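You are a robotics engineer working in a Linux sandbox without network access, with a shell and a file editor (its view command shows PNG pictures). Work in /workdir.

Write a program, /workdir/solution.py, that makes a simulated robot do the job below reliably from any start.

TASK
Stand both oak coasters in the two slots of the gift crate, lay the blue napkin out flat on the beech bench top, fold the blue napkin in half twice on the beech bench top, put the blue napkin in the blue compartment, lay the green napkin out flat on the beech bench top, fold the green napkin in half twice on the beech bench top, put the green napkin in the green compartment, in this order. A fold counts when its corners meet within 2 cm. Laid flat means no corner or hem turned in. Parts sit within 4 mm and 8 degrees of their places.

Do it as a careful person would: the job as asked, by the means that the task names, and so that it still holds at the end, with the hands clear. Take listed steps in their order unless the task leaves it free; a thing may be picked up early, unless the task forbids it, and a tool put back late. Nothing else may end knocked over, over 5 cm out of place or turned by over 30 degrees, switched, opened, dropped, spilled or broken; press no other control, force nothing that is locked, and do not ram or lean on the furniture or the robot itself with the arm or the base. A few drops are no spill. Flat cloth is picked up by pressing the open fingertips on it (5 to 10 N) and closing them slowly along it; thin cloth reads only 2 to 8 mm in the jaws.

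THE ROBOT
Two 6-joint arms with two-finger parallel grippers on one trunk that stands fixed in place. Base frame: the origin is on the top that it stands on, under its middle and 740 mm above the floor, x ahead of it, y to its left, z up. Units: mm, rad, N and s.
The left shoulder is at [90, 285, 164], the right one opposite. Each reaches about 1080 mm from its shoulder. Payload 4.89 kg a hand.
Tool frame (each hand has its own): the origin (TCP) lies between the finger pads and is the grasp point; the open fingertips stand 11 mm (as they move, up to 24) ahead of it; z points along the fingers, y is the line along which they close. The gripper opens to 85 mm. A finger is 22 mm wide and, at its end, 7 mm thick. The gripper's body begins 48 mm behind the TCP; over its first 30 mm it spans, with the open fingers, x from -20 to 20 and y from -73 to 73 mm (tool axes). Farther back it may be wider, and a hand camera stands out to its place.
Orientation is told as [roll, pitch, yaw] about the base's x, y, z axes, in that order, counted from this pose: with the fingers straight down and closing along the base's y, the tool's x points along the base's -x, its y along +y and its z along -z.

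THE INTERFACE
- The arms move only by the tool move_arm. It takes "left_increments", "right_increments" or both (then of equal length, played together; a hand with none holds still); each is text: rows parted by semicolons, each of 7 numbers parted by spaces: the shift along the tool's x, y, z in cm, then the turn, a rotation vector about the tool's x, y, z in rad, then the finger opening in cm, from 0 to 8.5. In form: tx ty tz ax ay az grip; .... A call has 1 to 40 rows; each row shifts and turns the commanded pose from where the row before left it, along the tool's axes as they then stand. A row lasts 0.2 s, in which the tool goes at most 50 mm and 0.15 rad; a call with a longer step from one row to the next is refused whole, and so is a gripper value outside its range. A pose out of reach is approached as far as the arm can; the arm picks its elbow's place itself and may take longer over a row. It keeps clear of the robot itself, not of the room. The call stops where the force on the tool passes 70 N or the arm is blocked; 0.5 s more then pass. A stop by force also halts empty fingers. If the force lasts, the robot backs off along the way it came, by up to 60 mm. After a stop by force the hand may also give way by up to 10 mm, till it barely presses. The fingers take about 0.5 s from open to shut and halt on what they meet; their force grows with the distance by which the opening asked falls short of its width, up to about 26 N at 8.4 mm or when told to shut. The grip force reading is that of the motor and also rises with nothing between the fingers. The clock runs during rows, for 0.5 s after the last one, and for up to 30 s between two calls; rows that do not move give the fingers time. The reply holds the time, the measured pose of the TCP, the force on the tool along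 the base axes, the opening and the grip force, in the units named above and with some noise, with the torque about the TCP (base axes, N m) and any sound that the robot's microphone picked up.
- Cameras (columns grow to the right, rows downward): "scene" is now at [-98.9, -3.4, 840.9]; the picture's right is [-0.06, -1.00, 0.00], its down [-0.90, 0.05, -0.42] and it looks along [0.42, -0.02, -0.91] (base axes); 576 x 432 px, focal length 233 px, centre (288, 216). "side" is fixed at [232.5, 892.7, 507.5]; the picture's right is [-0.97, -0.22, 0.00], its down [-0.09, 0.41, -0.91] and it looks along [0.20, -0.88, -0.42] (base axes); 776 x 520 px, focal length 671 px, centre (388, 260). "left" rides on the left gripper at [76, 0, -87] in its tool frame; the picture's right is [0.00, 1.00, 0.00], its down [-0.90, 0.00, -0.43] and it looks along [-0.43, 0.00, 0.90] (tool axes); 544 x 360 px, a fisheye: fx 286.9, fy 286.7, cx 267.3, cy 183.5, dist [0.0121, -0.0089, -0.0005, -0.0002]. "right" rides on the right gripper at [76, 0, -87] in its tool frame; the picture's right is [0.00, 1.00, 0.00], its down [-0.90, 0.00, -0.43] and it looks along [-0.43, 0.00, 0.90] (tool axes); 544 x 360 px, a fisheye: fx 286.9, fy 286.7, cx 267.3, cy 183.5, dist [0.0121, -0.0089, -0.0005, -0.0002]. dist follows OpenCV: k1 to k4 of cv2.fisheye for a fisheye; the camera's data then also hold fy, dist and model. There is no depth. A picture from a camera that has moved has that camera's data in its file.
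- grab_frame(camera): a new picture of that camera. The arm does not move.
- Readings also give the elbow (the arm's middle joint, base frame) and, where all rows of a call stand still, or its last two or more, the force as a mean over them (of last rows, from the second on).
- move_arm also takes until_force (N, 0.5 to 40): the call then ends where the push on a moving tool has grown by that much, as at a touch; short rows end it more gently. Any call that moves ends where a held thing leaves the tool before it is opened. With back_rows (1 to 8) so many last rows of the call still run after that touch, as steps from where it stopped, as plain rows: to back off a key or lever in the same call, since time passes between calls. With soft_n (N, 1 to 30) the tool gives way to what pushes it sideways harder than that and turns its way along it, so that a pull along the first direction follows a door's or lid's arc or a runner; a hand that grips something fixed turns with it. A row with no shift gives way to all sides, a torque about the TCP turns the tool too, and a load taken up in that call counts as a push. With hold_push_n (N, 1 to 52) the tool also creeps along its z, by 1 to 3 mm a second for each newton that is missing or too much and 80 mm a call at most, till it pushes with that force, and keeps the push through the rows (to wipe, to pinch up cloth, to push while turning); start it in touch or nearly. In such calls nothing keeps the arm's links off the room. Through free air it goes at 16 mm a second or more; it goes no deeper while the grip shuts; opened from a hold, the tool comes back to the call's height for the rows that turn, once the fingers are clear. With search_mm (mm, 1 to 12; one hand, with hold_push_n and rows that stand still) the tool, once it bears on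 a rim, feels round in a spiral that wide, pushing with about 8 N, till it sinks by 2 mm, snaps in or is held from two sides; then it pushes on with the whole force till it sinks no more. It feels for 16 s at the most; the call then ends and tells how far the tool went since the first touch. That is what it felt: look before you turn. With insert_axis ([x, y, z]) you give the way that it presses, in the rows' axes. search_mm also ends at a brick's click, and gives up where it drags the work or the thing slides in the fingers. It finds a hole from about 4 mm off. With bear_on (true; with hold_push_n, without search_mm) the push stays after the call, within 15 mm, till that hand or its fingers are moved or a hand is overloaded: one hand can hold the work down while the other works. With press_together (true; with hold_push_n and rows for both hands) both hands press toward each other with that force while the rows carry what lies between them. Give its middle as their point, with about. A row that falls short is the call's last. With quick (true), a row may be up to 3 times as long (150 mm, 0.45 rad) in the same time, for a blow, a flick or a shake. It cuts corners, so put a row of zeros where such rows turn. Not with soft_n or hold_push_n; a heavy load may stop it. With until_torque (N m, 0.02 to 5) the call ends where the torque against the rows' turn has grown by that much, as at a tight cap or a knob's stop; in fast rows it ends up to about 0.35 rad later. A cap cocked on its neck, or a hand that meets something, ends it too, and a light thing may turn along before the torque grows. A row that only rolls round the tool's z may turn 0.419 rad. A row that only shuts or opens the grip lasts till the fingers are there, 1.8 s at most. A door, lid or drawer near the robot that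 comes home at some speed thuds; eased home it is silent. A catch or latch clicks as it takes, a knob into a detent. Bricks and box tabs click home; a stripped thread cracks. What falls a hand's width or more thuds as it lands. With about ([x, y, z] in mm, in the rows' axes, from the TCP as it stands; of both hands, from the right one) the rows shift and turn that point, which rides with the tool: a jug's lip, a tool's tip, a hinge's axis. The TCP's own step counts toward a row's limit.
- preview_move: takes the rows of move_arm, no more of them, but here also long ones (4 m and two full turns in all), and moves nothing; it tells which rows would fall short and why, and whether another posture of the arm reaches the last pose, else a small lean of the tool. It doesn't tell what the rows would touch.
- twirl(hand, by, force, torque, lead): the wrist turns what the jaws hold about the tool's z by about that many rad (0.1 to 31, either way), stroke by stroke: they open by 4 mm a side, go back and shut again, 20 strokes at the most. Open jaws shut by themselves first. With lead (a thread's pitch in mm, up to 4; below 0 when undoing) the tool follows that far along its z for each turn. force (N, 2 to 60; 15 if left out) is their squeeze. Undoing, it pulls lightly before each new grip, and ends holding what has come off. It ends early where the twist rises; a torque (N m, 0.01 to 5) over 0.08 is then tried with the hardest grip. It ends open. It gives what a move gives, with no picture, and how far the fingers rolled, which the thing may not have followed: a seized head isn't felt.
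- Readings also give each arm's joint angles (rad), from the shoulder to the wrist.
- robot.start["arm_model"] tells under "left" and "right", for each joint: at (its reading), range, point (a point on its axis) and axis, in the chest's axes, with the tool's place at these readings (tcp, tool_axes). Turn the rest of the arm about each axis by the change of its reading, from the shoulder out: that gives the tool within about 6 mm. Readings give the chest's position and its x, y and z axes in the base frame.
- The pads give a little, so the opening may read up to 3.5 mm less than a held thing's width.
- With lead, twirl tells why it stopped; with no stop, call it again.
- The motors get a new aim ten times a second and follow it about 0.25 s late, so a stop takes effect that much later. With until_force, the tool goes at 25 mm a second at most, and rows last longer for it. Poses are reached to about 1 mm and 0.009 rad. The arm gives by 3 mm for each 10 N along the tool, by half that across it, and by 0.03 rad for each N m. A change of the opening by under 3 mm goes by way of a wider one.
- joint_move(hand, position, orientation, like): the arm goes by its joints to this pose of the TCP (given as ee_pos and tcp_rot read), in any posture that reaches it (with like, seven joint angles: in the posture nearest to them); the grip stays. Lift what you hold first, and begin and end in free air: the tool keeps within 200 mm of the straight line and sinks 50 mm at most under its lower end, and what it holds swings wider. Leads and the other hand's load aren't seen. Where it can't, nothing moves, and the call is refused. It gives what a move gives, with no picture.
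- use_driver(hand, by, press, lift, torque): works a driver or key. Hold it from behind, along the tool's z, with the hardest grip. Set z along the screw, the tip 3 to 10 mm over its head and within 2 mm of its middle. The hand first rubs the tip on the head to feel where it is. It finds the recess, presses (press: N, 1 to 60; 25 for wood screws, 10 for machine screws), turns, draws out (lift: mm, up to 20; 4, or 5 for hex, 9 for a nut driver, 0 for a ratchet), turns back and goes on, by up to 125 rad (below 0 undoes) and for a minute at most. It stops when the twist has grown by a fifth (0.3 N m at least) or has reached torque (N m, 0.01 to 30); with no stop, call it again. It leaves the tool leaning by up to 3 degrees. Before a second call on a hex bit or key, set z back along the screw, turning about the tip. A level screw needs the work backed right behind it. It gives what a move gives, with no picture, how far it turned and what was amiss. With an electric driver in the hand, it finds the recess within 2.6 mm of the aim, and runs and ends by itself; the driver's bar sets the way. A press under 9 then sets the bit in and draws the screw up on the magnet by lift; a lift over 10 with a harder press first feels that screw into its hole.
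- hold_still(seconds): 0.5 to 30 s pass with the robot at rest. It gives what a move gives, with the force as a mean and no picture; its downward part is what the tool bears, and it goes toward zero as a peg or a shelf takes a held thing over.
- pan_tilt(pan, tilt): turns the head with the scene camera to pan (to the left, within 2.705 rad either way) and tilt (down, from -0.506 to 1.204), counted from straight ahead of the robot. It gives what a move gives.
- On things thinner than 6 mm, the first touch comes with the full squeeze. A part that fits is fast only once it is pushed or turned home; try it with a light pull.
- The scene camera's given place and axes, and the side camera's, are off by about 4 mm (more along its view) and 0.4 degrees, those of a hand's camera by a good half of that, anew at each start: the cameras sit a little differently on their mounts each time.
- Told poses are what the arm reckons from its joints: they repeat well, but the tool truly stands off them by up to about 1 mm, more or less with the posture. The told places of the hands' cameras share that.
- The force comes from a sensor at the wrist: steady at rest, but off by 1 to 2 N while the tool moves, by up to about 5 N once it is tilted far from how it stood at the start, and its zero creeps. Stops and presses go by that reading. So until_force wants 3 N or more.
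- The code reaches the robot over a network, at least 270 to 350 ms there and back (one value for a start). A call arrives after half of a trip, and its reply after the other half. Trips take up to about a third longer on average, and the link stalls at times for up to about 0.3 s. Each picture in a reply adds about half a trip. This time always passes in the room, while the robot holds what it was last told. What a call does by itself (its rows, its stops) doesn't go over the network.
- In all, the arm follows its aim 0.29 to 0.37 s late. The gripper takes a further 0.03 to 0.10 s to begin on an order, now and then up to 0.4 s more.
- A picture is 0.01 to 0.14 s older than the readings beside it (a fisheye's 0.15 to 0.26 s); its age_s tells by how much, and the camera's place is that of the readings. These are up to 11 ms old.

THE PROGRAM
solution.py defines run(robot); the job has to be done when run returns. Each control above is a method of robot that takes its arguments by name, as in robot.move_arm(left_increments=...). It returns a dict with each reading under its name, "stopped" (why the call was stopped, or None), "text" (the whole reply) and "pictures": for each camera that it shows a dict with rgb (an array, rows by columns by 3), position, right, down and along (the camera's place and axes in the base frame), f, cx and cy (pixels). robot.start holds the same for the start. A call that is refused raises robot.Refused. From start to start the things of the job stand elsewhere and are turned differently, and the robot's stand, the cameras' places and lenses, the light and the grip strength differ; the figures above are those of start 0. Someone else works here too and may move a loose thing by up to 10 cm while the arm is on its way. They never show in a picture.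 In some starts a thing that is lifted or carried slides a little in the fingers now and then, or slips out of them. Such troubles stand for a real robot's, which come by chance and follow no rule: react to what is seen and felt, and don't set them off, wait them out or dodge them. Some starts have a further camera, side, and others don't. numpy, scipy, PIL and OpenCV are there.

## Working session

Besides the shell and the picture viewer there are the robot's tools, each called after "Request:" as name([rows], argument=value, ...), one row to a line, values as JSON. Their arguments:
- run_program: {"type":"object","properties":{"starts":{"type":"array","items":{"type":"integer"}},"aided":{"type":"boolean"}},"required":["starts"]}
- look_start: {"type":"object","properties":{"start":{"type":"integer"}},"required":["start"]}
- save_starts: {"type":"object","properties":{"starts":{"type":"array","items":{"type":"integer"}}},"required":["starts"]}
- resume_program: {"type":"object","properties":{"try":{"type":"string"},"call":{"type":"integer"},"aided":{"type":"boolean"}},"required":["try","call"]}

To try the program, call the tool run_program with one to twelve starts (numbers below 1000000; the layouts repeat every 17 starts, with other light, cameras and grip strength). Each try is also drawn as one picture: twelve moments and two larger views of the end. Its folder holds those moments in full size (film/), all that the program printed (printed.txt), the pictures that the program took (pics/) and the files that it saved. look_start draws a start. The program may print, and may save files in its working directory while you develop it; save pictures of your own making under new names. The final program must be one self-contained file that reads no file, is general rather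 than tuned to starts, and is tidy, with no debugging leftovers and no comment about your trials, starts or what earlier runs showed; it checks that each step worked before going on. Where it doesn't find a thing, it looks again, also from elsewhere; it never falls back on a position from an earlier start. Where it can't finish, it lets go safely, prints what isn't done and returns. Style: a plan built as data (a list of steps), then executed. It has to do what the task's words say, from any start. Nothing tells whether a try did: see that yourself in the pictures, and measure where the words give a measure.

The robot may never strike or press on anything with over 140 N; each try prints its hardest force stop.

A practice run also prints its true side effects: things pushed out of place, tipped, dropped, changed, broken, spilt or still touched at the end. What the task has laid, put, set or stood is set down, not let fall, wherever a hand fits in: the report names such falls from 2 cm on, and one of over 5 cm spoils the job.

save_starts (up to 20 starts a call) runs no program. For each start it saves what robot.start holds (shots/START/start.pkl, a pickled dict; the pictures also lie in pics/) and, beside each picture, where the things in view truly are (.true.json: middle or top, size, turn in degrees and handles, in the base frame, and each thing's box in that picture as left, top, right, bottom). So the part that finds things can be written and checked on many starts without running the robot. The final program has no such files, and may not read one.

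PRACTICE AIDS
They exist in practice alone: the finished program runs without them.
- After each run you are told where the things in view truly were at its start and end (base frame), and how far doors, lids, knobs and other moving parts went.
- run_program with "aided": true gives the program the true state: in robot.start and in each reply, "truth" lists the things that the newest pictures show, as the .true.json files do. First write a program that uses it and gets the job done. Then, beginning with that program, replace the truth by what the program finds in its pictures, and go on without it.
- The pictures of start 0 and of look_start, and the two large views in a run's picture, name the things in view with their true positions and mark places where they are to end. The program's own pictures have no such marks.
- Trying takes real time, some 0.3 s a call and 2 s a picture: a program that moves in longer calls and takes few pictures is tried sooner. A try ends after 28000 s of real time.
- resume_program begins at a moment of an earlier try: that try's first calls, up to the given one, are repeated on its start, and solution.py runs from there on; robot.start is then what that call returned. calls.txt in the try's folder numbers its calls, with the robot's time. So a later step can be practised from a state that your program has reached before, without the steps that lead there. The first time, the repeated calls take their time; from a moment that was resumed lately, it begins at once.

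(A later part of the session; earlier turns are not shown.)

```bash
cd /workdir; wc -l src/*.py; cat src/napkin.py
```

```text
  130 src/bench.py
  123 src/coasters.py
   57 src/dev.py
    6 src/devrun.py
  168 src/geo.py
   38 src/kin.py
  178 src/motion.py
  621 src/napkin.py
   68 src/plan.py
  241 src/sight.py
 1630 total
from bench import *  #src
# ---------------------------------------------------------------- handling cloth

CLOTH_HOLD = 0.3  # the least opening that tells of cloth in the jaws
HEM_DEPTH = 32.0  # how far from a hem it is pinched, so that both fingers land on the cloth
END_DEPTH = 45.0  # how much of a halved napkin's end is pinched to fold it again
OVERSHOOT = 10.0  # how far that end is carried past the other one; its crease draws it back
FOLD_DEPTH = 43.0  # how much of a twice folded napkin is pinched to carry it
LOOSE_GRIP = 7.0  # the opening at which the jaws hold all its layers and squeeze none of them out

# A place to pinch: the point between the fingertips, the way into the cloth, the tool's yaw and how it leans aside.
Grip = namedtuple("Grip", "point inward yaw splay", defaults=[np.zeros(2)])


def fingers_at(grip, shift, height, opening, lean=np.zeros(2)):
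    """The pose with the fingertips over a grip's point plus a shift, their lowest edge at height, leaning that way."""
    axes = turned(grip.yaw)
    for way in (grip.splay, lean):
        axes = Rotation.from_rotvec(np.cross(UP, np.r_[way, 0])).as_matrix() @ axes
    height += np.abs(axes[2, :2]) @ [11, opening / 2 + 7]
    return Pose(np.r_[grip.point + shift, height] - axes[:, 2] * tip_ahead(opening), axes, opening)


def pressing_rows(poses):
    """Rows that change only the opening take seconds each; a slight shift along the fingers' edge keeps them short."""
    return [pose.but(by=pose.axes[:, 0] * 1.1 * (i % 2)) for i, pose in enumerate(poses)]


def hem_grips(a, b):
    """Grips for both hands near the ends of the hem from a to b, which has the cloth on its left; the nearer first."""
    along = unit(b - a)
    inward, yaw = left_of(along), nearest_angle(bearing(along), 0, np.pi)
    ends = sorted([a + 20 * along + HEM_DEPTH * inward, b - 20 * along + HEM_DEPTH * inward], key=lambda end: end @ heading(yaw))
    return {hand: Grip(end, inward, yaw) for hand, end in zip(HANDS if yaw < 0 else HANDS[::-1], ends)}


class ClothMoves:
    """The ways in which the hands pick cloth up, carry it and lay it down."""

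    def __init__(self, bench):
        self.bench, self.arms = bench, bench.arms

    def grips_now(self, hands, inward):
        aim = self.arms.aim
        return {hand: Grip(aim[hand].fingertips()[:2], inward, aim[hand].yaw(hand)) for hand in hands}

    def press_through(self, legs, press):
        """Goes through the legs, a row each, with the fingertips pressed on the bench."""
        self.arms.play({hand: pressing_rows([leg[hand] for leg in legs]) for hand in legs[0]}, hold_push_n=press)

    def pinch(self, grips, opening=40.0, press=7.0, level=0.0, clear=14.0, slide=0.0, drop=0.0, shut=0.0, twice=False):
        """Presses the open fingertips on the cloth and shuts them; with slide 1, the inner one keeps its place.

        The outer fingertip stands lower by drop. A second stroke gathers a lower layer that lagged in the first.
        """
        arms = self.arms

        def at(height, gap=opening, drop=drop):
            lean = drop / (max(gap, 12) + 7)
            return {hand: fingers_at(grip, grip.inward * slide * (opening - gap) / 2, height, gap, -grip.inward * lean)
                    for hand, grip in grips.items()}

        arms.route(at(125), at(level + 4 + clear))
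        arms.move(at(level + 4), step=5, until_force=8)
        height = level + 4 + max(arms.aim[hand].pos[2] - pose.pos[2] for hand, pose in at(level + 4).items())
        gaps = [opening] * 7 + list(np.linspace(opening, shut, 9)) + [shut] * 2
        self.press_through([at(height, gap) for gap in gaps], press)
        if twice:
            say(arms, "stroke1", COLOUR[0], grips)  #dev
            arms.move(*[at(level + rise, gap) for rise, gap in ((4, 0), (6, 6), (7.5, 10))], at(level + 7), step=4)
            say(arms, "reopened", COLOUR[0], grips)  #dev
            self.press_through([at(level + 3, gap, drop + 0.8) for gap in gaps], press)
        say(arms, "pinched", COLOUR[0], grips)  #dev
        arms.holding = {hand: CLOTH_HOLD for hand in grips if arms.opening(hand) > CLOTH_HOLD}
        return len(arms.holding) == len(grips)

    def unpinch(self, grips, opening=44.0, slide=0.0, level=0.0, drop=0.0):
        """Presses the fingertips down and opens them, which draws the cloth between them flat."""
        shut = min(self.arms.aim[hand].grip for hand in grips)

        def at(gap):
            lean = drop / (max(gap, 30) + 7)
            return {hand: fingers_at(grip, -grip.inward * slide * gap / 2, level + 4, gap, grip.inward * lean)
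                    for hand, grip in grips.items()}

        self.arms.holding.clear()
        self.arms.move(at(shut), step=8)
        self.press_through([at(gap) for gap in [shut] * 5 + list(np.linspace(shut, opening, 12)) + [opening] * 2], 4)
        say(self.arms, "unpinched", COLOUR[0], grips)  #dev
        self.lift_off(grips)

    def stroke_out(self, hand, grip, reach):
        """Pins the cloth with one finger and sweeps the other one out over a corner that is turned in."""
        self.arms.route({hand: fingers_at(grip, 0, 130, 0), OTHER[hand]: parked(OTHER[hand])}, {hand: fingers_at(grip, 0, 25, 0)})
        self.unpinch({hand: grip}, reach, slide=1.0, drop=0.8)

    def lift_off(self, hands):
        aim = self.arms.aim
        self.arms.move({hand: aim[hand].but(by=15 * UP) for hand in hands}, step=5)
        self.arms.route({hand: aim[hand].but(z=130) for hand in hands})

    def stretch(self, left, right, skew):
        """Presses a hand on each of two opposite hems and draws them apart, and askew, till the cloth between lies smooth."""
        out, slack = unit(left - right), max(SIDE - length(left - right), 0)
        cramped = [max(290 - length(point - ARM_BASE[hand]), 0) for hand, point in zip(HANDS, (left, right))]
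        lean = out * (cramped[1] - cramped[0]) / 220
        grips = {"left": Grip(left - 4 * out, -out, bearing(-out), lean),
                 "right": Grip(right + 4 * out, out, bearing(out), lean)}
        pull = out * (slack / 2 + 5) + skew / 2

        def at(part, height):
            return {hand: fingers_at(grip, OUTWARD[hand] * pull * part, height, 50) for hand, grip in grips.items()}

        self.arms.route(at(0, 110), at(0, 25))
        self.arms.move(at(0, 4), step=7)
        self.press_through([at(part, 4) for part in np.clip(np.arange(-5, 10) / 7, 0, 1)], 5)
        self.lift_off(HANDS)

    def release(self, hands, way):
        """Lets go, and strokes the cloth that stood in the jaws down along way with the trailing finger."""
        grips = self.grips_now(hands, -way)

        def at(gone, height, gap):
            return {hand: fingers_at(grip, way * gone, height, gap) for hand, grip in grips.items()}

        self.arms.holding.clear()
        self.arms.move(at(1, 8, 12), at(2, 8, 24), at(4, 7, 32), at(14, 5, 32), at(35, 4, 32), at(33, 30, 32), step=9)
        self.arms.route(at(10, 110, 50))

    def draw_taut(self, most):
        """Moves the hands apart till the cloth between them pulls."""
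        aim = self.arms.aim
        out = unit((aim["left"].pos - aim["right"].pos) * [1, 1, 0])
        self.arms.move({hand: aim[hand].but(by=out * OUTWARD[hand] * most / 2) for hand in HANDS}, step=3, until_force=3)
        say(self.arms, "taut", COLOUR[0])  #dev

    def hang(self, holder):
        """Holds the napkin up in front of the other hand."""
        arms, taker = self.arms, OTHER[holder]
        middle = mid_yaw(holder, hang_pose(holder).pos)
        high = hang_pose(holder, np.clip(arms.aim[holder].yaw(holder), middle - 2.7, middle + 2.7))
        arms.route({holder: arms.aim[holder].but(z=380)}, {holder: high, taker: halfway(taker)}, {taker: lookout(taker)})

    def scan(self, holder, colour):
        """Turns the hanging napkin before the other hand's camera; gives the points of its body."""
        arms, taker = self.arms, OTHER[holder]
        first = arms.aim[holder].yaw(holder)
        way = 1.0 if first < mid_yaw(holder, arms.aim[holder].pos) else -1.0
        shots = []
        for k in range(6):
            arms.route({holder: hang_pose(holder, first + way * k * np.pi / 6)})
            view, hold = self.bench.look(taker), arms.measured(holder)
            shots.append((view, silhouette(view, self.bench.backdrops[taker], colour),
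                          hold.pos - TIP * UP, hold.yaw(holder)))
        return carve(shots)

    def take_hem(self, holder, body, face):
        """The other hand takes the hanging napkin by a hem, on the side that brings this face of it underneath."""
        arms, taker, bite = self.arms, OTHER[holder], 25.0
        low = body[:, 2].min()
        tip = body[body[:, 2] < low + 6]
        tip = tip[np.linalg.norm(tip - tip[tip[:, 2].argmin()], axis=1) < 25].mean(0)[:2]

        def layer(rise):
            flat = body[np.abs(body[:, 2] - low - rise) < 4.5, :2]
            return flat[np.linalg.norm(flat - tip, axis=1) < 1.2 * rise + 15]

        rise = float(np.clip(-low - 205, 50, 80))
        cut, spine = layer(rise), tip * (1 + rise / low)
        if not len(cut) or not len(layer(40)):
            return False
        look = lookout(taker)
        ahead, axis = heading(look.yaw(taker)), fit_line(layer(40))[1]
        middle, now = mid_yaw(holder, arms.aim[holder].pos), arms.aim[holder].yaw(holder)
        options = []
        for out in (axis, -axis):
            reach = (cut - spine) @ out
            edge = cut[reach > reach.max() - bite].mean(0)
            edge += out * (reach.max() - 4 - (edge - spine) @ out)
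            yaw = nearest_angle(bearing(-ahead) - bearing(out), middle)
            cost = abs(yaw - now) * 4 - min(reach.max(), 65) - 100 * OUTWARD[taker] * cross(out, face)
            cost += 1000 * (abs(yaw - middle) > 2.9)
            options.append((cost, yaw, edge - out * bite))
        _, yaw, spot = min(options, key=lambda option: option[0])
        log("take: length %.0f" % -low, "tip", tip, "spot", spot, "costs", [round(o[0]) for o in options], "cross %.2f" % cross(axis, face))  #dev
        hold = hang_pose(holder, yaw)
        target = hold.fingertips() + spin(yaw) @ np.r_[spot, low + rise]
        grip = Pose(target - look.axes[:, 2] * (TIP - 4), look.axes, OPEN)
        ready = grip.but(by=-np.r_[ahead, 0] * ((grip.pos - look.pos)[:2] @ ahead))
        arms.route({holder: hold, taker: ready})
        arms.route({taker: grip}, step=25)
        arms.move({taker: grip.but(grip=0)})
        say(arms, "taken", COLOUR[0])  #dev
        if arms.opening(taker) > CLOTH_HOLD:
            arms.holding[taker] = CLOTH_HOLD
        else:
            arms.route({taker: look})
        return taker in arms.holding

    def spread_and_lay(self, holder):
        """Brings both hands level, draws the napkin taut and drags it on to the bench, toward the robot."""
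        arms, taker, way = self.arms, OTHER[holder], heading(np.pi)
        span = length(arms.aim[holder].fingertips() - arms.aim[taker].fingertips()) - 30
        places = {hand: [372, 20 * OUTWARD[holder] + span / 2 * OUTWARD[hand], 320] for hand in HANDS}
        yaws = {taker: -np.pi / 2 * OUTWARD[taker]}
        swung = arms.aim[holder].yaw(holder) + yaws[taker] - lookout(taker).yaw(taker)
        middle = mid_yaw(holder, places[holder])
        yaws[holder] = np.clip(swung, middle - 2.5, middle + 2.5)
        arms.route({hand: Pose(places[hand], turned(yaws[hand]), 0) for hand in HANDS}, step=35, turn=0.12)
        self.draw_taut(90)
        grips = self.grips_now(HANDS, -way)

        def at(gone, height):
            return {hand: fingers_at(grip, way * gone, height, 0) for hand, grip in grips.items()}

        arms.route(at(0, 225), step=35)
        arms.move(at(12, 200), at(65, 180), at(210, 35), at(235, 8), step=18)
        self.release(HANDS, way)
        return way

    def lay_by_hem(self, grips):
        """Lifts the napkin by the hem that is pinched and drags it on to the bench, along the crate."""
        arms = self.arms
        near, far = grips.values()
        middle, half = (near.point + far.point) / 2, length(far.point - near.point) / 2 - 4
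        way = np.array([0.0, np.sign(cross(near.inward, heading(near.yaw)))])
        goal = np.array([WORK_SPOT[0] - 3, -155 * way[1]])

        def swung(part, z):
            frame = Place(middle + (goal - middle) * part ** np.array([0.6, 2.0]), near.yaw * (1 - part))
            return {hand: Pose([*frame.at([x, 0]), z], turned(frame.yaw), 0) for hand, x in zip(grips, (-half, half))}

        arms.route(swung(0, 250), step=35)
        arms.move(*[swung(part, 265) for part in ramp(max(abs(near.yaw) / 0.13, length(goal - middle) / 25, 7))])
        self.draw_taut(30)
        taut = self.grips_now(HANDS, -way)

        def at(gone, height):
            return {hand: fingers_at(grip, way * gone, height, 0) for hand, grip in taut.items()}

        arms.move(at(0, 223), at(30, 203), at(110, 173), at(280, 40), at(298, 30), at(288, 4), step=16)
        say(arms, "down", COLOUR[0])  #dev
        self.unpinch(self.grips_now(HANDS, -way), slide=1.0)
        return way

    def drape(self, grips, path, level, lean):
        """Lays what hangs from the grips down along a path of (way gone, height, share of the lean); lets go."""
        def at(gone, height, share=1.0, gap=0.0):
            return {hand: fingers_at(grip, grip.inward * gone, level + height, gap, grip.inward * lean * share)
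                    for hand, grip in grips.items()}

        self.arms.route(at(*path[0]), step=20)
        say(self.arms, "lifted", COLOUR[0], grips)  #dev
        self.arms.move(*[at(*point) for point in path[1:]], at(0, 4.5), step=12)
        say(self.arms, "down", COLOUR[0], grips)  #dev
        self.arms.holding.clear()
        self.arms.move(at(1, 4, gap=12), at(3, 4, gap=24), at(3 + 40 * lean, 30, gap=28), step=8)
        self.arms.route(at(3 + 55 * lean, 125, 0, 40))

    def halve(self, grips, way):
        """Lifts the line that halves the napkin and lays both halves down together, dragging them that way."""
        self.arms.route({hand: fingers_at(grip, 0, 135, 0) for hand, grip in grips.items()}, step=20)
        near, far = grips.values()
        half = np.array([length(far.point - near.point) / 2, 0])
        ends = {hand: Grip(WORK_SPOT - [6, 0] + 42 * way + out, way, 0.0) for hand, out in zip(grips, (-half, half))}
        self.drape(ends, [(-205, 140, 0), (-195, 114, 0), (-110, 88, 0.33), (-30, 25, 1)], 0.0, 0.5)

    def turn_over(self, starts, ends, is_all_held):
        """Carries the pinched end of a napkin over to its other end and lets go; puts it back if a layer stays behind."""
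        def at(part, height, lean=0.0, gap=0.0, beyond=0.0):
            blend = {hand: Grip(*[a + (b - a) * part for a, b in zip(starts[hand], ends[hand])]) for hand in starts}
< truncated lines 284-361 >
...zoom=2)
        found = [outline for outline in patches(view, mask, self.colour, 3.0)
                 if 60 < outline.middle[0] < 720 and abs(outline.middle[1] - self.bench.crate.middle[1]) < 600
                 and min(length(outline.middle - base) for base in ARM_BASE.values()) > 170]
        return max(found, key=lambda outline: outline.depth(spot), default=None)

    def look_round(self, spot):
        for _ in range(3):
            outline = self.look_at(spot)
            if outline is None or length(outline.middle - spot) < 50:
                break
            spot = outline.middle
        return outline

    def find(self):
        beside = np.array([0, 280 * OUTWARD[self.side]])
        outline = self.look_round(WORK_SPOT if self.handled else self.bench.crate.at(beside))
        if outline is None:
            crate = self.bench.look_at_crate()
            outline = self.bench.contents(self.colour)
            for spot in (crate.at(beside), WORK_SPOT, crate.middle, crate.at(-beside)):
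                outline = outline or self.look_round(spot)
        if outline is None:
            raise Trouble(f"the {self.colour} napkin is not to be seen")
        return outline

    def seen(self):
        if self.outline is None:
            COLOUR[0] = self.colour + " napkin"  #dev
            self.outline = self.find()
            q = self.outline.quad()  #dev
            say(self.arms, "seen area %.2f quad %s sides %s dents %s" % (self.outline.area / SIDE ** 2, q.round().astype(int).tolist(), side_lengths(q).round(), self.outline.dents(q).round()), COLOUR[0], [])  #dev
        return self.outline

    def take_in_hand(self):
        """The outline to work by, which is out of date from then on."""
        outline, self.outline = self.seen(), None
        return outline

    def have_room(self, grips, opening=40.0):
        return all(self.bench.has_room(hand, grip.point, grip.yaw, opening) for hand, grip in grips.items())

    def pinch(self, grips, **options):
        """Pinches with each hand, or else smooths the pleats out again."""
        if not self.moves.pinch(grips, **options):
            self.misses += [grip.point for grip in grips.values()]
            self.moves.unpinch(grips)
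            raise Trouble("the pinch did not catch the cloth")
        self.handled, self.folds, self.stretches, self.strokes, self.misses = True, 0, 0, 0, []

    def missed_near(self, point):
        return sum(length(point - miss) < 20 for miss in self.misses)

    # laying it out

    def best_tip(self, outline):
        """The hand and the grip for the most corner-like tip of the outline, or else for any part of the cloth."""
        places = [(corner.doubt + rank, corner.tip + corner.inward * inset, corner.inward, bearing(corner.inward) + turn)
                  for corner in outline.corners() for rank, inset, turn in ((0, 16, np.pi / 2), (0.7, 22, 0))]
        inside = grid(*[np.arange(low, high, 15.0) for low, high in zip(outline.points.min(0), outline.points.max(0))])
        places += [(30 - outline.depth(point) / 5, point, unit(outline.middle - point), self.bench.crate.yaw + turn)
                   for point in inside.reshape(-1, 2) if outline.depth(point) > 6 for turn in (0, np.pi / 2)]
        options = []
        for cost, point, inward, across in places:
            for hand in HANDS:
                middle = mid_yaw(hand, point)
                for yaw in nearest_angle(across + np.array([0, np.pi]), middle):
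                    worry = 10 * self.missed_near(point) + abs(yaw - middle) / 20 - OUTWARD[hand] * point[1] / 1000
                    options.append((cost + worry, hand, Grip(point, inward, yaw)))
        for _, hand, grip in sorted(options, key=lambda option: option[0]):
            if OUTWARD[hand] * grip.point[1] > -160 and self.have_room({hand: grip}):
                log("tip %.1f" % _, hand, grip.point, "yaw %.2f" % grip.yaw)  #dev
                return hand, grip
        raise Trouble(f"there is no room to pinch the {self.colour} napkin")

    def best_hem(self, outline, square):
        """Grips for the stretch of the outline that is most surely a free hem; None if none is sure enough."""
        if square:
            corners = outline.quad()
            hems = [((dent + abs(SIDE - length(b - a)) / 2) / 5, a, b)
                    for dent, (a, b) in zip(outline.dents(corners), sides(corners))]
        else:
            hems = outline.hems()
        options = []
        for doubt, a, b in hems:
            grips = hem_grips(a, b)
            doubt += (3 if square else 12) * max(cross(self.held_side, unit(b - a)) - 0.5, 0)
            doubt += 1.5 * max(self.missed_near(grip.point) for grip in grips.values()) ** 2
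            if doubt < 7.5 and self.have_room(grips):
                options.append((doubt, grips))
        log("hems", [(round(float(d), 1), [g.point.round().tolist() for g in gs.values()]) for d, gs in sorted(options, key=lambda o: o[0])[:2]], "square" * int(square), "lays", self.hem_lays)  #dev
        return min(options, key=lambda option: option[0])[1] if options else None

    def shake_out(self, outline):
        """Hangs the napkin up by a tip, takes a hem with the other hand and lays it down spread between the two."""
        holder, grip = self.best_tip(outline)
        self.arms.route({OTHER[holder]: parked(OTHER[holder])})
        self.pinch({holder: grip}, level=2.0, clear=60.0)
        self.hem_lays = 0
        self.moves.hang(holder)
        upper_face = heading(bearing(grip.inward) - grip.yaw)
        for _ in range(3):
            body = self.moves.scan(holder, self.colour)
            if len(body) and self.moves.take_hem(holder, body, upper_face):
                self.held_side = self.moves.spread_and_lay(holder)
                return
        raise Trouble("the second hand did not catch the hanging napkin")

    def smooth(self, corners):
        """Stretches the napkin across its near and its far end, and pulls it square as it does so."""
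        far_left, near_left, near_right, far_right = facing(corners, heading(np.pi / 2))
        along = unit(far_left + far_right - near_left - near_right)
        skew = along * ((far_right + near_right - far_left - near_left) @ along) / 2
        self.stretches += 1
        log("SMOOTH skew", skew)  #dev
        for part in (0.16, 0.84):
            self.moves.stretch(near_left + (far_left - near_left) * part, near_right + (far_right - near_right) * part, 0.4 * skew)

    def stroke_a_corner(self, outline):
        """Strokes out the corner that is turned in the most; tells whether there was one that a hand could reach."""
        corners = outline.quad()
        for corner in sorted([corner for corner in corners if outline.depth(corner) < -7], key=outline.depth):
            inward = unit(corners.mean(0) - corner)
            depth = float(np.clip(20 - 2 * outline.depth(corner), 45, 95))
            point, reach = corner + inward * depth, min(depth, OPEN)
            middle = point - inward * reach / 2
            for hand in HANDS if point[1] > 0 else HANDS[::-1]:
                yaw = nearest_angle(bearing(inward) + np.pi / 2, mid_yaw(hand, point), np.pi)
                away = middle - ARM_BASE[hand]
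                aside = left_of(inward) * np.sign(cross(inward, away)) * np.clip(280 - length(away), 0, 40) * 1.6
                if self.bench.has_room(hand, middle + aside, yaw, reach):
                    log("STROKE", hand, corner, "dent %.0f" % -outline.depth(corner), aside)  #dev
                    self.strokes += 1
                    self.moves.stroke_out(hand, Grip(point, inward, yaw, aside / 220), reach)
                    return True
        return False

    def open_up(self):
        """One round of laying out: smoothing it, laying it by a hem if one lies free, or else shaking it out."""
        outline = self.take_in_hand()
        corners = outline.quad()
        spans = side_lengths(corners)
        square = outline.area > 0.76 * SIDE ** 2 and spans.min() > SIDE - 65 and spans.max() < SIDE + 20
        if square and self.hem_lays and self.is_squarely_placed(corners):
            if self.stretches and self.strokes < 2 and self.stroke_a_corner(outline):
                return
            if self.stretches < 2:
                return self.smooth(corners)
        grips = self.best_hem(outline, square) if self.hem_lays < 3 else None
        if grips is None:
            return self.shake_out(outline)
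        self.pinch(grips)
        self.hem_lays += 1
        self.held_side = self.moves.lay_by_hem(grips)

    def is_squarely_placed(self, corners):
        grips = self.first_fold(corners)
        return abs(grips["left"].yaw) < 0.3 and abs(corners.mean(0)[1]) < 90 and self.have_room(grips)

    def is_flat(self):
        """Whether it lies smooth and square, with no corner or hem turned in."""
        outline = self.seen()
        corners, tips = outline.quad(), outline.tips()
        spans, diagonals = side_lengths(tips), np.linalg.norm(tips[:2] - tips[2:], axis=1)
        lenience = 3 * (self.stretches > 1)
        log("flat? spans", spans, "diagonals", diagonals)  #dev
        return (self.stretches > 0 and spans.min() > SIDE - 11 - lenience and spans.max() < SIDE + 12
                and np.ptp(diagonals) < 15 + 3 * lenience and outline.area > 0.92 * SIDE ** 2
                and outline.dents(corners).max() < 8 + lenience and self.is_squarely_placed(corners))

    # folding it

    def open_hand(self):
        """The hand on whose side the hems meet in the first fold: the hem by which it was laid down goes underneath."""
        return "right" if self.held_side[1] > 0.5 else "left"

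    def first_fold(self, corners):
        """Grips on the line that halves the flat napkin from near to far."""
        a, b, c, d = facing(corners, heading(np.pi / 2))
        near, far, hand = (b + c) / 2, (a + d) / 2, self.open_hand()
        along = unit(far - near)
        way, yaw = -OUTWARD[hand] * left_of(along), bearing(along)
        return {hand: Grip(near + 22 * along, way, yaw), OTHER[hand]: Grip(far - 22 * along, way, yaw)}

    def ends(self, corners):
        """The near and the far end of a napkin that has been folded, each as its open corner and its other one."""
        far_right, far_left, near_left, near_right = facing(corners, heading(0))
        order = 1 if self.open_hand() == "left" else -1
        return (near_left, near_right)[::order], (far_left, far_right)[::order]

    def end_grips(self, end, depth, aside=0.0, apart=82.0):
        """Grips for both hands, side by side, that lie so far beyond an end; the one at the open corner first."""
        hand, out = self.open_hand(), unit(end[0] - end[1])
        ahead = -OUTWARD[hand] * left_of(out)
        first = end[0] + depth * ahead + (aside - 20) * out
        return {hand: Grip(first, ahead, bearing(-out), 0.12 * out),
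                OTHER[hand]: Grip(first - apart * out, ahead, bearing(out), -0.22 * out)}

    def fold_once(self):
        grips = self.first_fold(self.take_in_hand().tips())
        self.attempts += 1
        order_corners(self); tell(self.arms, "flat")  #dev
        self.pinch(grips, opening=39.0, press=9.0)
        self.moves.halve(grips, np.array([0.0, -OUTWARD[self.open_hand()]]))
        self.folds = 1
        tell(self.arms, "halved")  #dev

    def is_all_held(self):
        """Whether no layer of the end that is raised lies behind on the bench."""
        hand = self.open_hand()
        view, hold = self.bench.look(hand), self.arms.aim[hand].fingertips()[:2]
        behind = hold + grid(np.arange(-110.0, -20.0, 2.0), np.arange(-70.0, 71.0, 2.0))
        log("behind", 4 * view.sample(colour_mask(view, self.colour), behind, 5.0).sum())  #dev
        return 4 * view.sample(colour_mask(view, self.colour), behind, 5.0).sum() < 120

    def fold_again(self):
        near, far = self.ends(self.take_in_hand().tips())
        opening = END_DEPTH - 5
        log("near", near, "far", far)  #dev
        self.pinch(self.end_grips(near, END_DEPTH - opening / 2), opening=opening, press=8.0, level=1.0, slide=1.0, twice=True)
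        self.moves.turn_over(self.end_grips(near, END_DEPTH), self.end_grips(far, OVERSHOOT - END_DEPTH, 2.0), self.is_all_held)
        grips = self.end_grips(far, OVERSHOOT - 88)
        self.moves.smooth_down({hand: grip._replace(inward=-grip.inward) for hand, grip in grips.items()}, 84.0)
        self.folds = 2
        tell(self.arms, "quartered")  #dev

    def leeway(self):
        """By how much a fold's outline may be off beyond the usual, once several attempts have creased the cloth."""
        return 3.0 * max(self.attempts - 2, 0)

    def is_halved(self):
        if self.folds != 1:
            return False
        outline = self.seen()
        corners = facing(outline.quad(), heading(-np.pi / 2))
        shortfall = np.tile([SIDE, SIDE / 2], 2) - side_lengths(corners)
        excess = side_lengths(facing(outline.box(), heading(-np.pi / 2)))[:2] - [SIDE, SIDE / 2]
        log("halved?", shortfall, excess, outline.dents(corners))  #dev
        return max(shortfall.max() - 13, *(excess - [11, 6.5]), outline.dents(corners).max() - 10.5) < self.leeway()

    def is_quartered(self):
        if self.folds != 2:
            return False
        outline = self.seen()
        corners = outline.quad()
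        excess = side_lengths(corners) - SIDE / 2
        log("quartered?", excess, outline.dents(corners))  #dev
        return max(-excess.min() - 8, excess.max() - 9, outline.dents(corners).max() - 9) < self.leeway()

    # putting it away

    def stow(self):
        """Takes the folded napkin by the middle of its last fold and lays it into its compartment."""
        hand, home = self.side, self.bench.compartment(self.colour)
        _, _, left, right = facing(self.take_in_hand().quad(), heading(0))
        inward, opening, yaw = left_of(unit(right - left)), FOLD_DEPTH + 10, -OUTWARD[hand] * np.pi / 2
        grip = Grip((left + right) / 2 + (FOLD_DEPTH - opening / 2) * inward, inward, bearing(inward) + yaw)
        self.arms.route({OTHER[hand]: parked(OTHER[hand])})
        self.pinch({hand: grip}, opening=opening, press=9.0, clear=25.0, slide=1.0, drop=2.6, shut=LOOSE_GRIP)
        tell(self.arms, "regripped")  #dev
        start = grip._replace(point=grip.point + inward * (opening - LOOSE_GRIP) / 2)
        self.moves.carry(hand, start, Grip(home.at([FOLD_DEPTH - 70, 0]), heading(home.yaw), home.yaw + yaw))
        self.folds = 2
        tell(self.arms, "stowed")  #dev

    def is_stowed(self):
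        """Whether it lies folded in its compartment, with nothing of it hanging over the rim."""
        self.bench.look_at_crate()
        if self.folds != 2 or self.bench.contents(self.colour) is None:
            return False
        if self.bench.overhang(self.colour) > 300:
            self.folds = 0
        return self.folds == 2
```

```bash
cd /workdir; cat src/motion.py src/plan.py src/devrun.py src/dev.py tools/build.py
```

```text
from geo import *  #src
# ---------------------------------------------------------------- moving the arms

HANDS = ("left", "right")
OUTWARD = {"left": 1.0, "right": -1.0}
OTHER = {"left": "right", "right": "left"}
ARM_BASE = {hand: np.array([60.0, 420.0 * OUTWARD[hand]]) for hand in HANDS}
FINGERS_DOWN = np.diag([-1.0, 1.0, -1.0])
OPEN = 85.0
TIP = 24.0  # how far the shut fingertips stand ahead of the TCP


def turned(yaw=0.0, pitch=0.0, roll=0.0):
    """Tool axes for an orientation as the robot tells it."""
    return Rotation.from_euler("xyz", [roll, pitch, yaw]).as_matrix() @ FINGERS_DOWN


def turn_between(a, b):
    return Rotation.from_matrix(a.T @ b).as_rotvec()


def tip_ahead(opening):
    """How far the fingertips stand ahead of the TCP."""
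    return np.sqrt(56.8 ** 2 - (opening / 2 - 5.4) ** 2) - 32.0


def mid_yaw(hand, pos):
    """The yaw at which the last wrist joint is in the middle of its range, with the tool upright at pos."""
    reach = np.asarray(pos)[:2] - ARM_BASE[hand]
    return bearing(reach) + OUTWARD[hand] * np.arcsin(min(127.0 / length(reach), 1.0))


def ramp(rows):
    """Parts of a way, for a move that speeds up and slows down and needs so many rows at full speed."""
    speeds = np.ones(int(np.ceil(rows)) + 1)
    speeds[[0, -1]] = 0.5
    return np.cumsum(speeds) / speeds.sum()


class Pose:
    """A tool pose with a finger opening."""

    def __init__(self, pos, axes, grip):
        self.pos, self.axes, self.grip = np.array(pos, float), axes, float(grip)

    def but(self, by=0.0, z=None, axes=None, grip=None):
        new = Pose(self.pos + by, self.axes if axes is None else axes, self.grip if grip is None else grip)
        if z is not None:
            new.pos[2] = z
        return new

    def spun(self, angle):
        return self.but(axes=spin(angle) @ self.axes)

    def toward(self, other, part):
        turn = Rotation.from_rotvec(turn_between(self.axes, other.axes) * part).as_matrix()
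        return Pose(self.pos + (other.pos - self.pos) * part, self.axes @ turn,
                    self.grip + (other.grip - self.grip) * part)

    def yaw(self, hand):
        """The yaw, unwrapped to lie within the range of that hand's wrist."""
        return nearest_angle(bearing(-self.axes[:, 0]), mid_yaw(hand, self.pos))

    def fingertips(self):
        return self.pos + self.axes[:, 2] * tip_ahead(self.grip)


def parked(hand):
    return Pose([330, 290 * OUTWARD[hand], 300], turned(-0.8 * OUTWARD[hand]), OPEN)


def halfway(hand):
    """A pose between an upright tool and one that looks across to the other hand."""
    return Pose([330, 150 * OUTWARD[hand], 310], turned(-1.08 * OUTWARD[hand], -0.5), OPEN)


def rows_text(start, poses):
    rows = []
    for pose in poses:
        shift = start.axes.T @ (pose.pos - start.pos) / 10
        values = [*shift, *turn_between(start.axes, pose.axes), np.clip(pose.grip, 0, OPEN) / 10]
        rows.append(" ".join(f"{value:.5f}" for value in values))
        start = pose
    return ";".join(rows)


def straight_tracks(start, goals, step, turn):
    """Even rows from the start poses to the goals."""
    count = int(np.ceil(max(max(length(goal.pos - start[hand].pos) / step, 1e-6,
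                                length(turn_between(start[hand].axes, goal.axes)) / turn)
                            for hand, goal in goals.items())))
    return {hand: [start[hand].toward(goal, (i + 1) / count) for i in range(count)] for hand, goal in goals.items()}


def gentle_tracks(start, goals, step, turn):
    """Rows that begin and end slowly and turn each wrist the way round that its range allows."""
    ways, count = {}, 2
    for hand, goal in goals.items():
        swing = goal.yaw(hand) - start[hand].yaw(hand)
        unswung = goal.spun(-swing)
        ways[hand] = (unswung, swing)
        angle = np.hypot(swing, length(turn_between(start[hand].axes, unswung.axes)))
        count = max(count, length(goal.pos - start[hand].pos) / step, angle / turn)
    return {hand: [start[hand].toward(unswung, part).spun(swing * part) for part in ramp(count)]
            for hand, (unswung, swing) in ways.items()}


class Arms:
    """Both arms, moved by absolute poses. A leg is a dict that gives a pose for each hand that moves."""

    def __init__(self, robot):
        self.robot, self.reply = robot, robot.start
        self.aim = {hand: self.measured(hand) for hand in HANDS}
        self.holding = {}  # for each hand that holds something, the opening below which it has lost it

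    def opening(self, hand):
        return self.reply[hand + "_opening"]

    def measured(self, hand):
        roll, pitch, yaw = self.reply[hand + "_tcp_rot"]
        return Pose(self.reply[hand + "_ee_pos"], turned(yaw, pitch, roll), min(self.opening(hand), OPEN))

    def play(self, tracks, **options):
        """Sends one pose a row for each hand named; tells whether a touch that was watched for ended it."""
        count = len(next(iter(tracks.values())))
        for first in range(0, count, 40):
            part = {hand: track[first:first + 40] for hand, track in tracks.items()}
            texts = {hand + "_increments": rows_text(self.aim[hand], part[hand]) for hand in part}
            self.reply = self.robot.move_arm(**texts, **options)
            stop = self.reply["stopped"]
            for hand in part:
                aim, now = part[hand][-1], self.measured(hand)
                astray = length(now.pos - aim.pos) > 8 or length(turn_between(now.axes, aim.axes)) > 0.05
                if astray and not stop and "hold_push_n" not in options: log("ASTRAY", hand, aim.pos, now.pos, self.reply["text"][:200])  #dev
                self.aim[hand] = now.but(grip=aim.grip) if stop or astray or "hold_push_n" in options else aim
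            if stop and "until_force" not in options: log("STOP", stop)  #dev
            self.check_holds()
            if stop and "left the tool" in stop:
                done = first + int(re.search(r"\d+|$", stop).group() or 1)
                rest = [{hand: track[i] for hand, track in tracks.items()} for i in range(done, count)]
                return bool(rest) and self.move(*rest, **options)
            if stop and "until_force" not in options:
                raise Trouble(stop)
            if stop:
                return True
        return False

    def check_holds(self):
        lost = [hand for hand, least in self.holding.items() if self.opening(hand) < least]
        for hand in lost:
            del self.holding[hand]
        if lost:
            raise Trouble(f"the {lost[0]} hand lost its hold")

    def follow(self, legs, make_tracks, step, turn, options):
        hands = [hand for hand in HANDS if any(hand in leg for leg in legs)]
        last, tracks = dict(self.aim), {hand: [] for hand in hands}
        for leg in legs:
            part = make_tracks(last, {hand: leg.get(hand, last[hand]) for hand in hands}, step, turn)
            for hand in hands:
                tracks[hand] += part[hand]
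                last[hand] = part[hand][-1]
        return self.play(tracks, **options)

    def move(self, *legs, step=45.0, turn=0.14, **options):
        """Goes through the legs at an even pace of at most step mm a row."""
        return self.follow(legs, straight_tracks, step, turn, options)

    def route(self, *legs, step=45.0, turn=0.14, **options):
        """Goes through the legs and slows down at the end of each."""
        return self.follow(legs, gentle_tracks, step, turn, options)

    def park(self, hands=HANDS):
        """Opens these hands a little, lifts them clear and takes them aside."""
        eased = {hand: self.aim[hand].but(grip=max(self.opening(hand), 18)) for hand in hands}
        lifted = {hand: pose.but(z=max(pose.pos[2], 220)) for hand, pose in eased.items()}
        upright = {hand: halfway(hand) for hand in hands if self.aim[hand].axes[2, 2] > -0.8}
        self.route(eased, lifted, upright, {hand: parked(hand) for hand in hands})
from coasters import *  #src
from napkin import *  #src
# ---------------------------------------------------------------- the plan

# act is repeated until done tells so, at most tries times. Should ready no longer hold, the plan goes back by so many steps.
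Step = namedtuple("Step", "text act done tries ready back", defaults=[lambda: True, 0])


def make_plan(bench, coasters, moves):
    plan = [Step("find the crate", bench.check_camera, lambda: bench.camera_checked, 3)]
    for name, slot in (("right", -SLOT_Y), ("left", SLOT_Y)):
        plan.append(Step(f"stand a coaster in the {name} slot",
                         partial(coasters.stand, slot), partial(coasters.stands_in, slot), 5))
    plan.append(Step("look the bench over", bench.note_backgrounds, lambda: len(bench.backdrops) == len(HANDS), 3))
    for colour in ("blue", "green"):
        napkin, name = Napkin(moves, colour), f"the {colour} napkin"
        plan += [Step(f"lay {name} out flat", napkin.open_up, napkin.is_flat, 30),
                 Step(f"fold {name} in half", napkin.fold_once, napkin.is_halved, 8, napkin.is_flat, 1),
                 Step(f"fold {name} in half again", napkin.fold_again, napkin.is_quartered, 10, napkin.is_halved, 2),
                 Step(f"put {name} in its compartment", napkin.stow, napkin.is_stowed, 6, napkin.is_quartered, 3)]
    return plan


def let_go(arms, coasters, moves):
    """Sets down whatever is still held and takes both hands aside."""
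    for _ in range(3):
        try:
            coasters.put_back()
            moves.set_down()
            return arms.park()
        except (Trouble, arms.robot.Refused) as trouble:
            print("While letting go:", trouble)
            log("LETGO", trouble)  #dev


def run(robot):
    arms = Arms(robot)
    bench = Bench(arms)
    coasters, moves = Coasters(bench), ClothMoves(bench)
    plan = make_plan(bench, coasters, moves)
    index, tries_left = 0, [step.tries for step in plan]
    index = dev_start(arms, bench, plan)  #dev
    while index < len(plan):
        step = plan[index]
        if arms.reply["t"] > VAR["limit"]: break  #dev
        try:
            if step.done():
                log("DONE", step.text, "t", arms.reply["t"], "call", CALLS[0])  #dev
                index += 1
            elif tries_left[index] <= 0:
                break
            elif not step.ready():
                log("BACK from", step.text, "call", CALLS[0])  #dev
                index -= step.back
            else:
                log("ACT", step.text, "t", arms.reply["t"], "call", CALLS[0])  #dev
                step.act()
                tries_left[index] -= 1
        except (Trouble, robot.Refused) as trouble:
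            print(f"Trouble at '{step.text}': {trouble}")  #final
            log("TROUBLE", step.text, trouble)  #dev
            let_go(arms, coasters, moves)
            tries_left[index] -= 1
            if tries_left[index] < 0:
                break
    let_go(arms, coasters, moves)
    print("Not done: " + "; ".join(step.text for step in plan[index:]) if index < len(plan) else "All done.")
    log("END", index, "t", arms.reply["t"])  #dev
def dev_start(arms, bench, plan): return 0
plain_run = run
def run(robot):
    VAR.update(limit=930)
    try: plain_run(Counting(robot))
    except Exception: log("CRASH", traceback.format_exc()[-900:]); print("crash")
# ---- development helpers (not part of the final program)
import os, time, json, inspect, traceback
from PIL import Image
np.set_printoptions(precision=1, suppress=True, linewidth=250)
NS, CALLS, COLOUR, VAR = [0], [0], ["blue napkin"], {}
def log(*a):
    with open("log.txt", "a") as f: print(*a, file=f)
def things(reply, name): return [t for t in reply.get("truth") or [] if t["name"] == name]
def truth(arms, name):
    return [(np.array(t["own_corners"]).astype(int).tolist(), t["lies_open"], t["top_z"]) if "own_corners" in t else (t["centre"], t.get("yaw"), t.get("tilt")) for t in things(LAST[0] or arms.reply, name)]
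LAST = [None]
def say(arms, tag, name, hands=("left", "right")):
    r = arms.reply
    s = " ".join("%s %s o%.1f f%s" % (h[0].upper(), np.round(r[h + "_ee_pos"]).astype(int).tolist(), r[h + "_opening"], np.round(r[h + "_wrist_force"]).astype(int).tolist()) for h in hands)
    log(tag, "t", r["t"], s, "TRUE", str(truth(arms, name)).replace(" ", ""))
def snap(arms, cam):
    q = arms.robot.grab_frame(camera=cam)
    NS[0] += 1
    os.makedirs("snaps", exist_ok=True)
    base = "snaps/%03d_%s_%s" % (NS[0], inspect.stack()[2].function.replace("_", ""), cam)
    p = q["pictures"][cam]
    Image.fromarray(p["rgb"]).save(base + ".png")
    d = {k: (v.tolist() if hasattr(v, "tolist") else v) for k, v in p.items() if k != "rgb"}
    d["truth"] = q.get("truth"); d["t"] = arms.reply["t"]; d["call"] = CALLS[0]; d["colour"] = COLOUR[0]
    json.dump(d, open(base + ".json", "w"))
    return View(p)
def start_no(): return int(os.getcwd().split("start")[-1].split("_")[0])
class Counting:
    def __init__(self, robot): self._r = robot
    def __getattr__(self, k):
        f = getattr(self._r, k)
        if k not in ("move_arm", "grab_frame", "pan_tilt", "hold_still"): return f
        def g(**kw):
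            CALLS[0] += 1
            LAST[0] = f(**kw)
            return LAST[0]
        return g
def shot(arms, tag, cams=("left", "right")):
    for cam in cams:
        q = arms.robot.grab_frame(camera=cam); NS[0] += 1
        base = "snaps/%03d_%s_%s" % (NS[0], tag.replace(" ", ""), cam); p = q["pictures"][cam]
        os.makedirs("snaps", exist_ok=True); Image.fromarray(p["rgb"]).save(base + ".png")
        d = {k: (v.tolist() if hasattr(v, "tolist") else v) for k, v in p.items() if k != "rgb"}
        d["truth"] = q.get("truth"); d["t"] = arms.reply["t"]; d["call"] = CALLS[0]; d["colour"] = COLOUR[0]
        json.dump(d, open(base + ".json", "w"))
ORDER = [[0, 1, 2, 3]]
def tell(arms, tag, cams=()):
    if VAR.get("shots"): shot(arms, tag, cams)
    t = things(LAST[0] or {}, COLOUR[0])
    c = np.array(t[0]["own_corners"], float)[ORDER[0]] if t else np.zeros((4, 3))
    log("T", tag, str(c.round().astype(int).tolist()).replace(" ", ""), "gap %.0f" % max(length(p - q) for p in c for q in c), "open %.1f %.1f" % (arms.opening("left"), arms.opening("right")))
def order_corners(nap):
    t = things(LAST[0] or {}, COLOUR[0])
    if not t: return
    c = np.array(t[0]["own_corners"], float); m = c.mean(0); s = {"left": 1, "right": -1}[nap.open_hand()]
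    ORDER[0] = sorted(range(4), key=lambda i: (c[i, 0] > m[0], s * c[i, 1] > s * m[1]))
    log("open hand", nap.open_hand(), COLOUR[0])
import sys,re
# build.py [final] [devrun file]: concatenates src into solution.py
final='final' in sys.argv
extra=[a for a in sys.argv[1:] if a.endswith('.py')]
def source(p): return open('/workdir/exp/common.py').read()+open(extra[0]).read() if p=='devrun' and extra else open('/workdir/src/%s.py'%p).read()
parts=['geo']+([] if final else ['dev'])+['motion','sight','bench','coasters','napkin','plan']
out=[]
for p in parts+([] if final else ['devrun']):
    lines=[]
    for l in source(p).rstrip('\n').split('\n'):
        if l.endswith('#src') or l.endswith('#dev' if final else '#final'): continue
        lines.append(re.sub(r'\s+#final$','',l))
    out.append('\n'.join(lines))
open('/workdir/solution.py','w').write('\n\n\n'.join(out)+'\n')
compile(open('/workdir/solution.py').read(),'solution.py','exec')
print('built',sum(o.count('\n')+3 for o in out),'lines')
```

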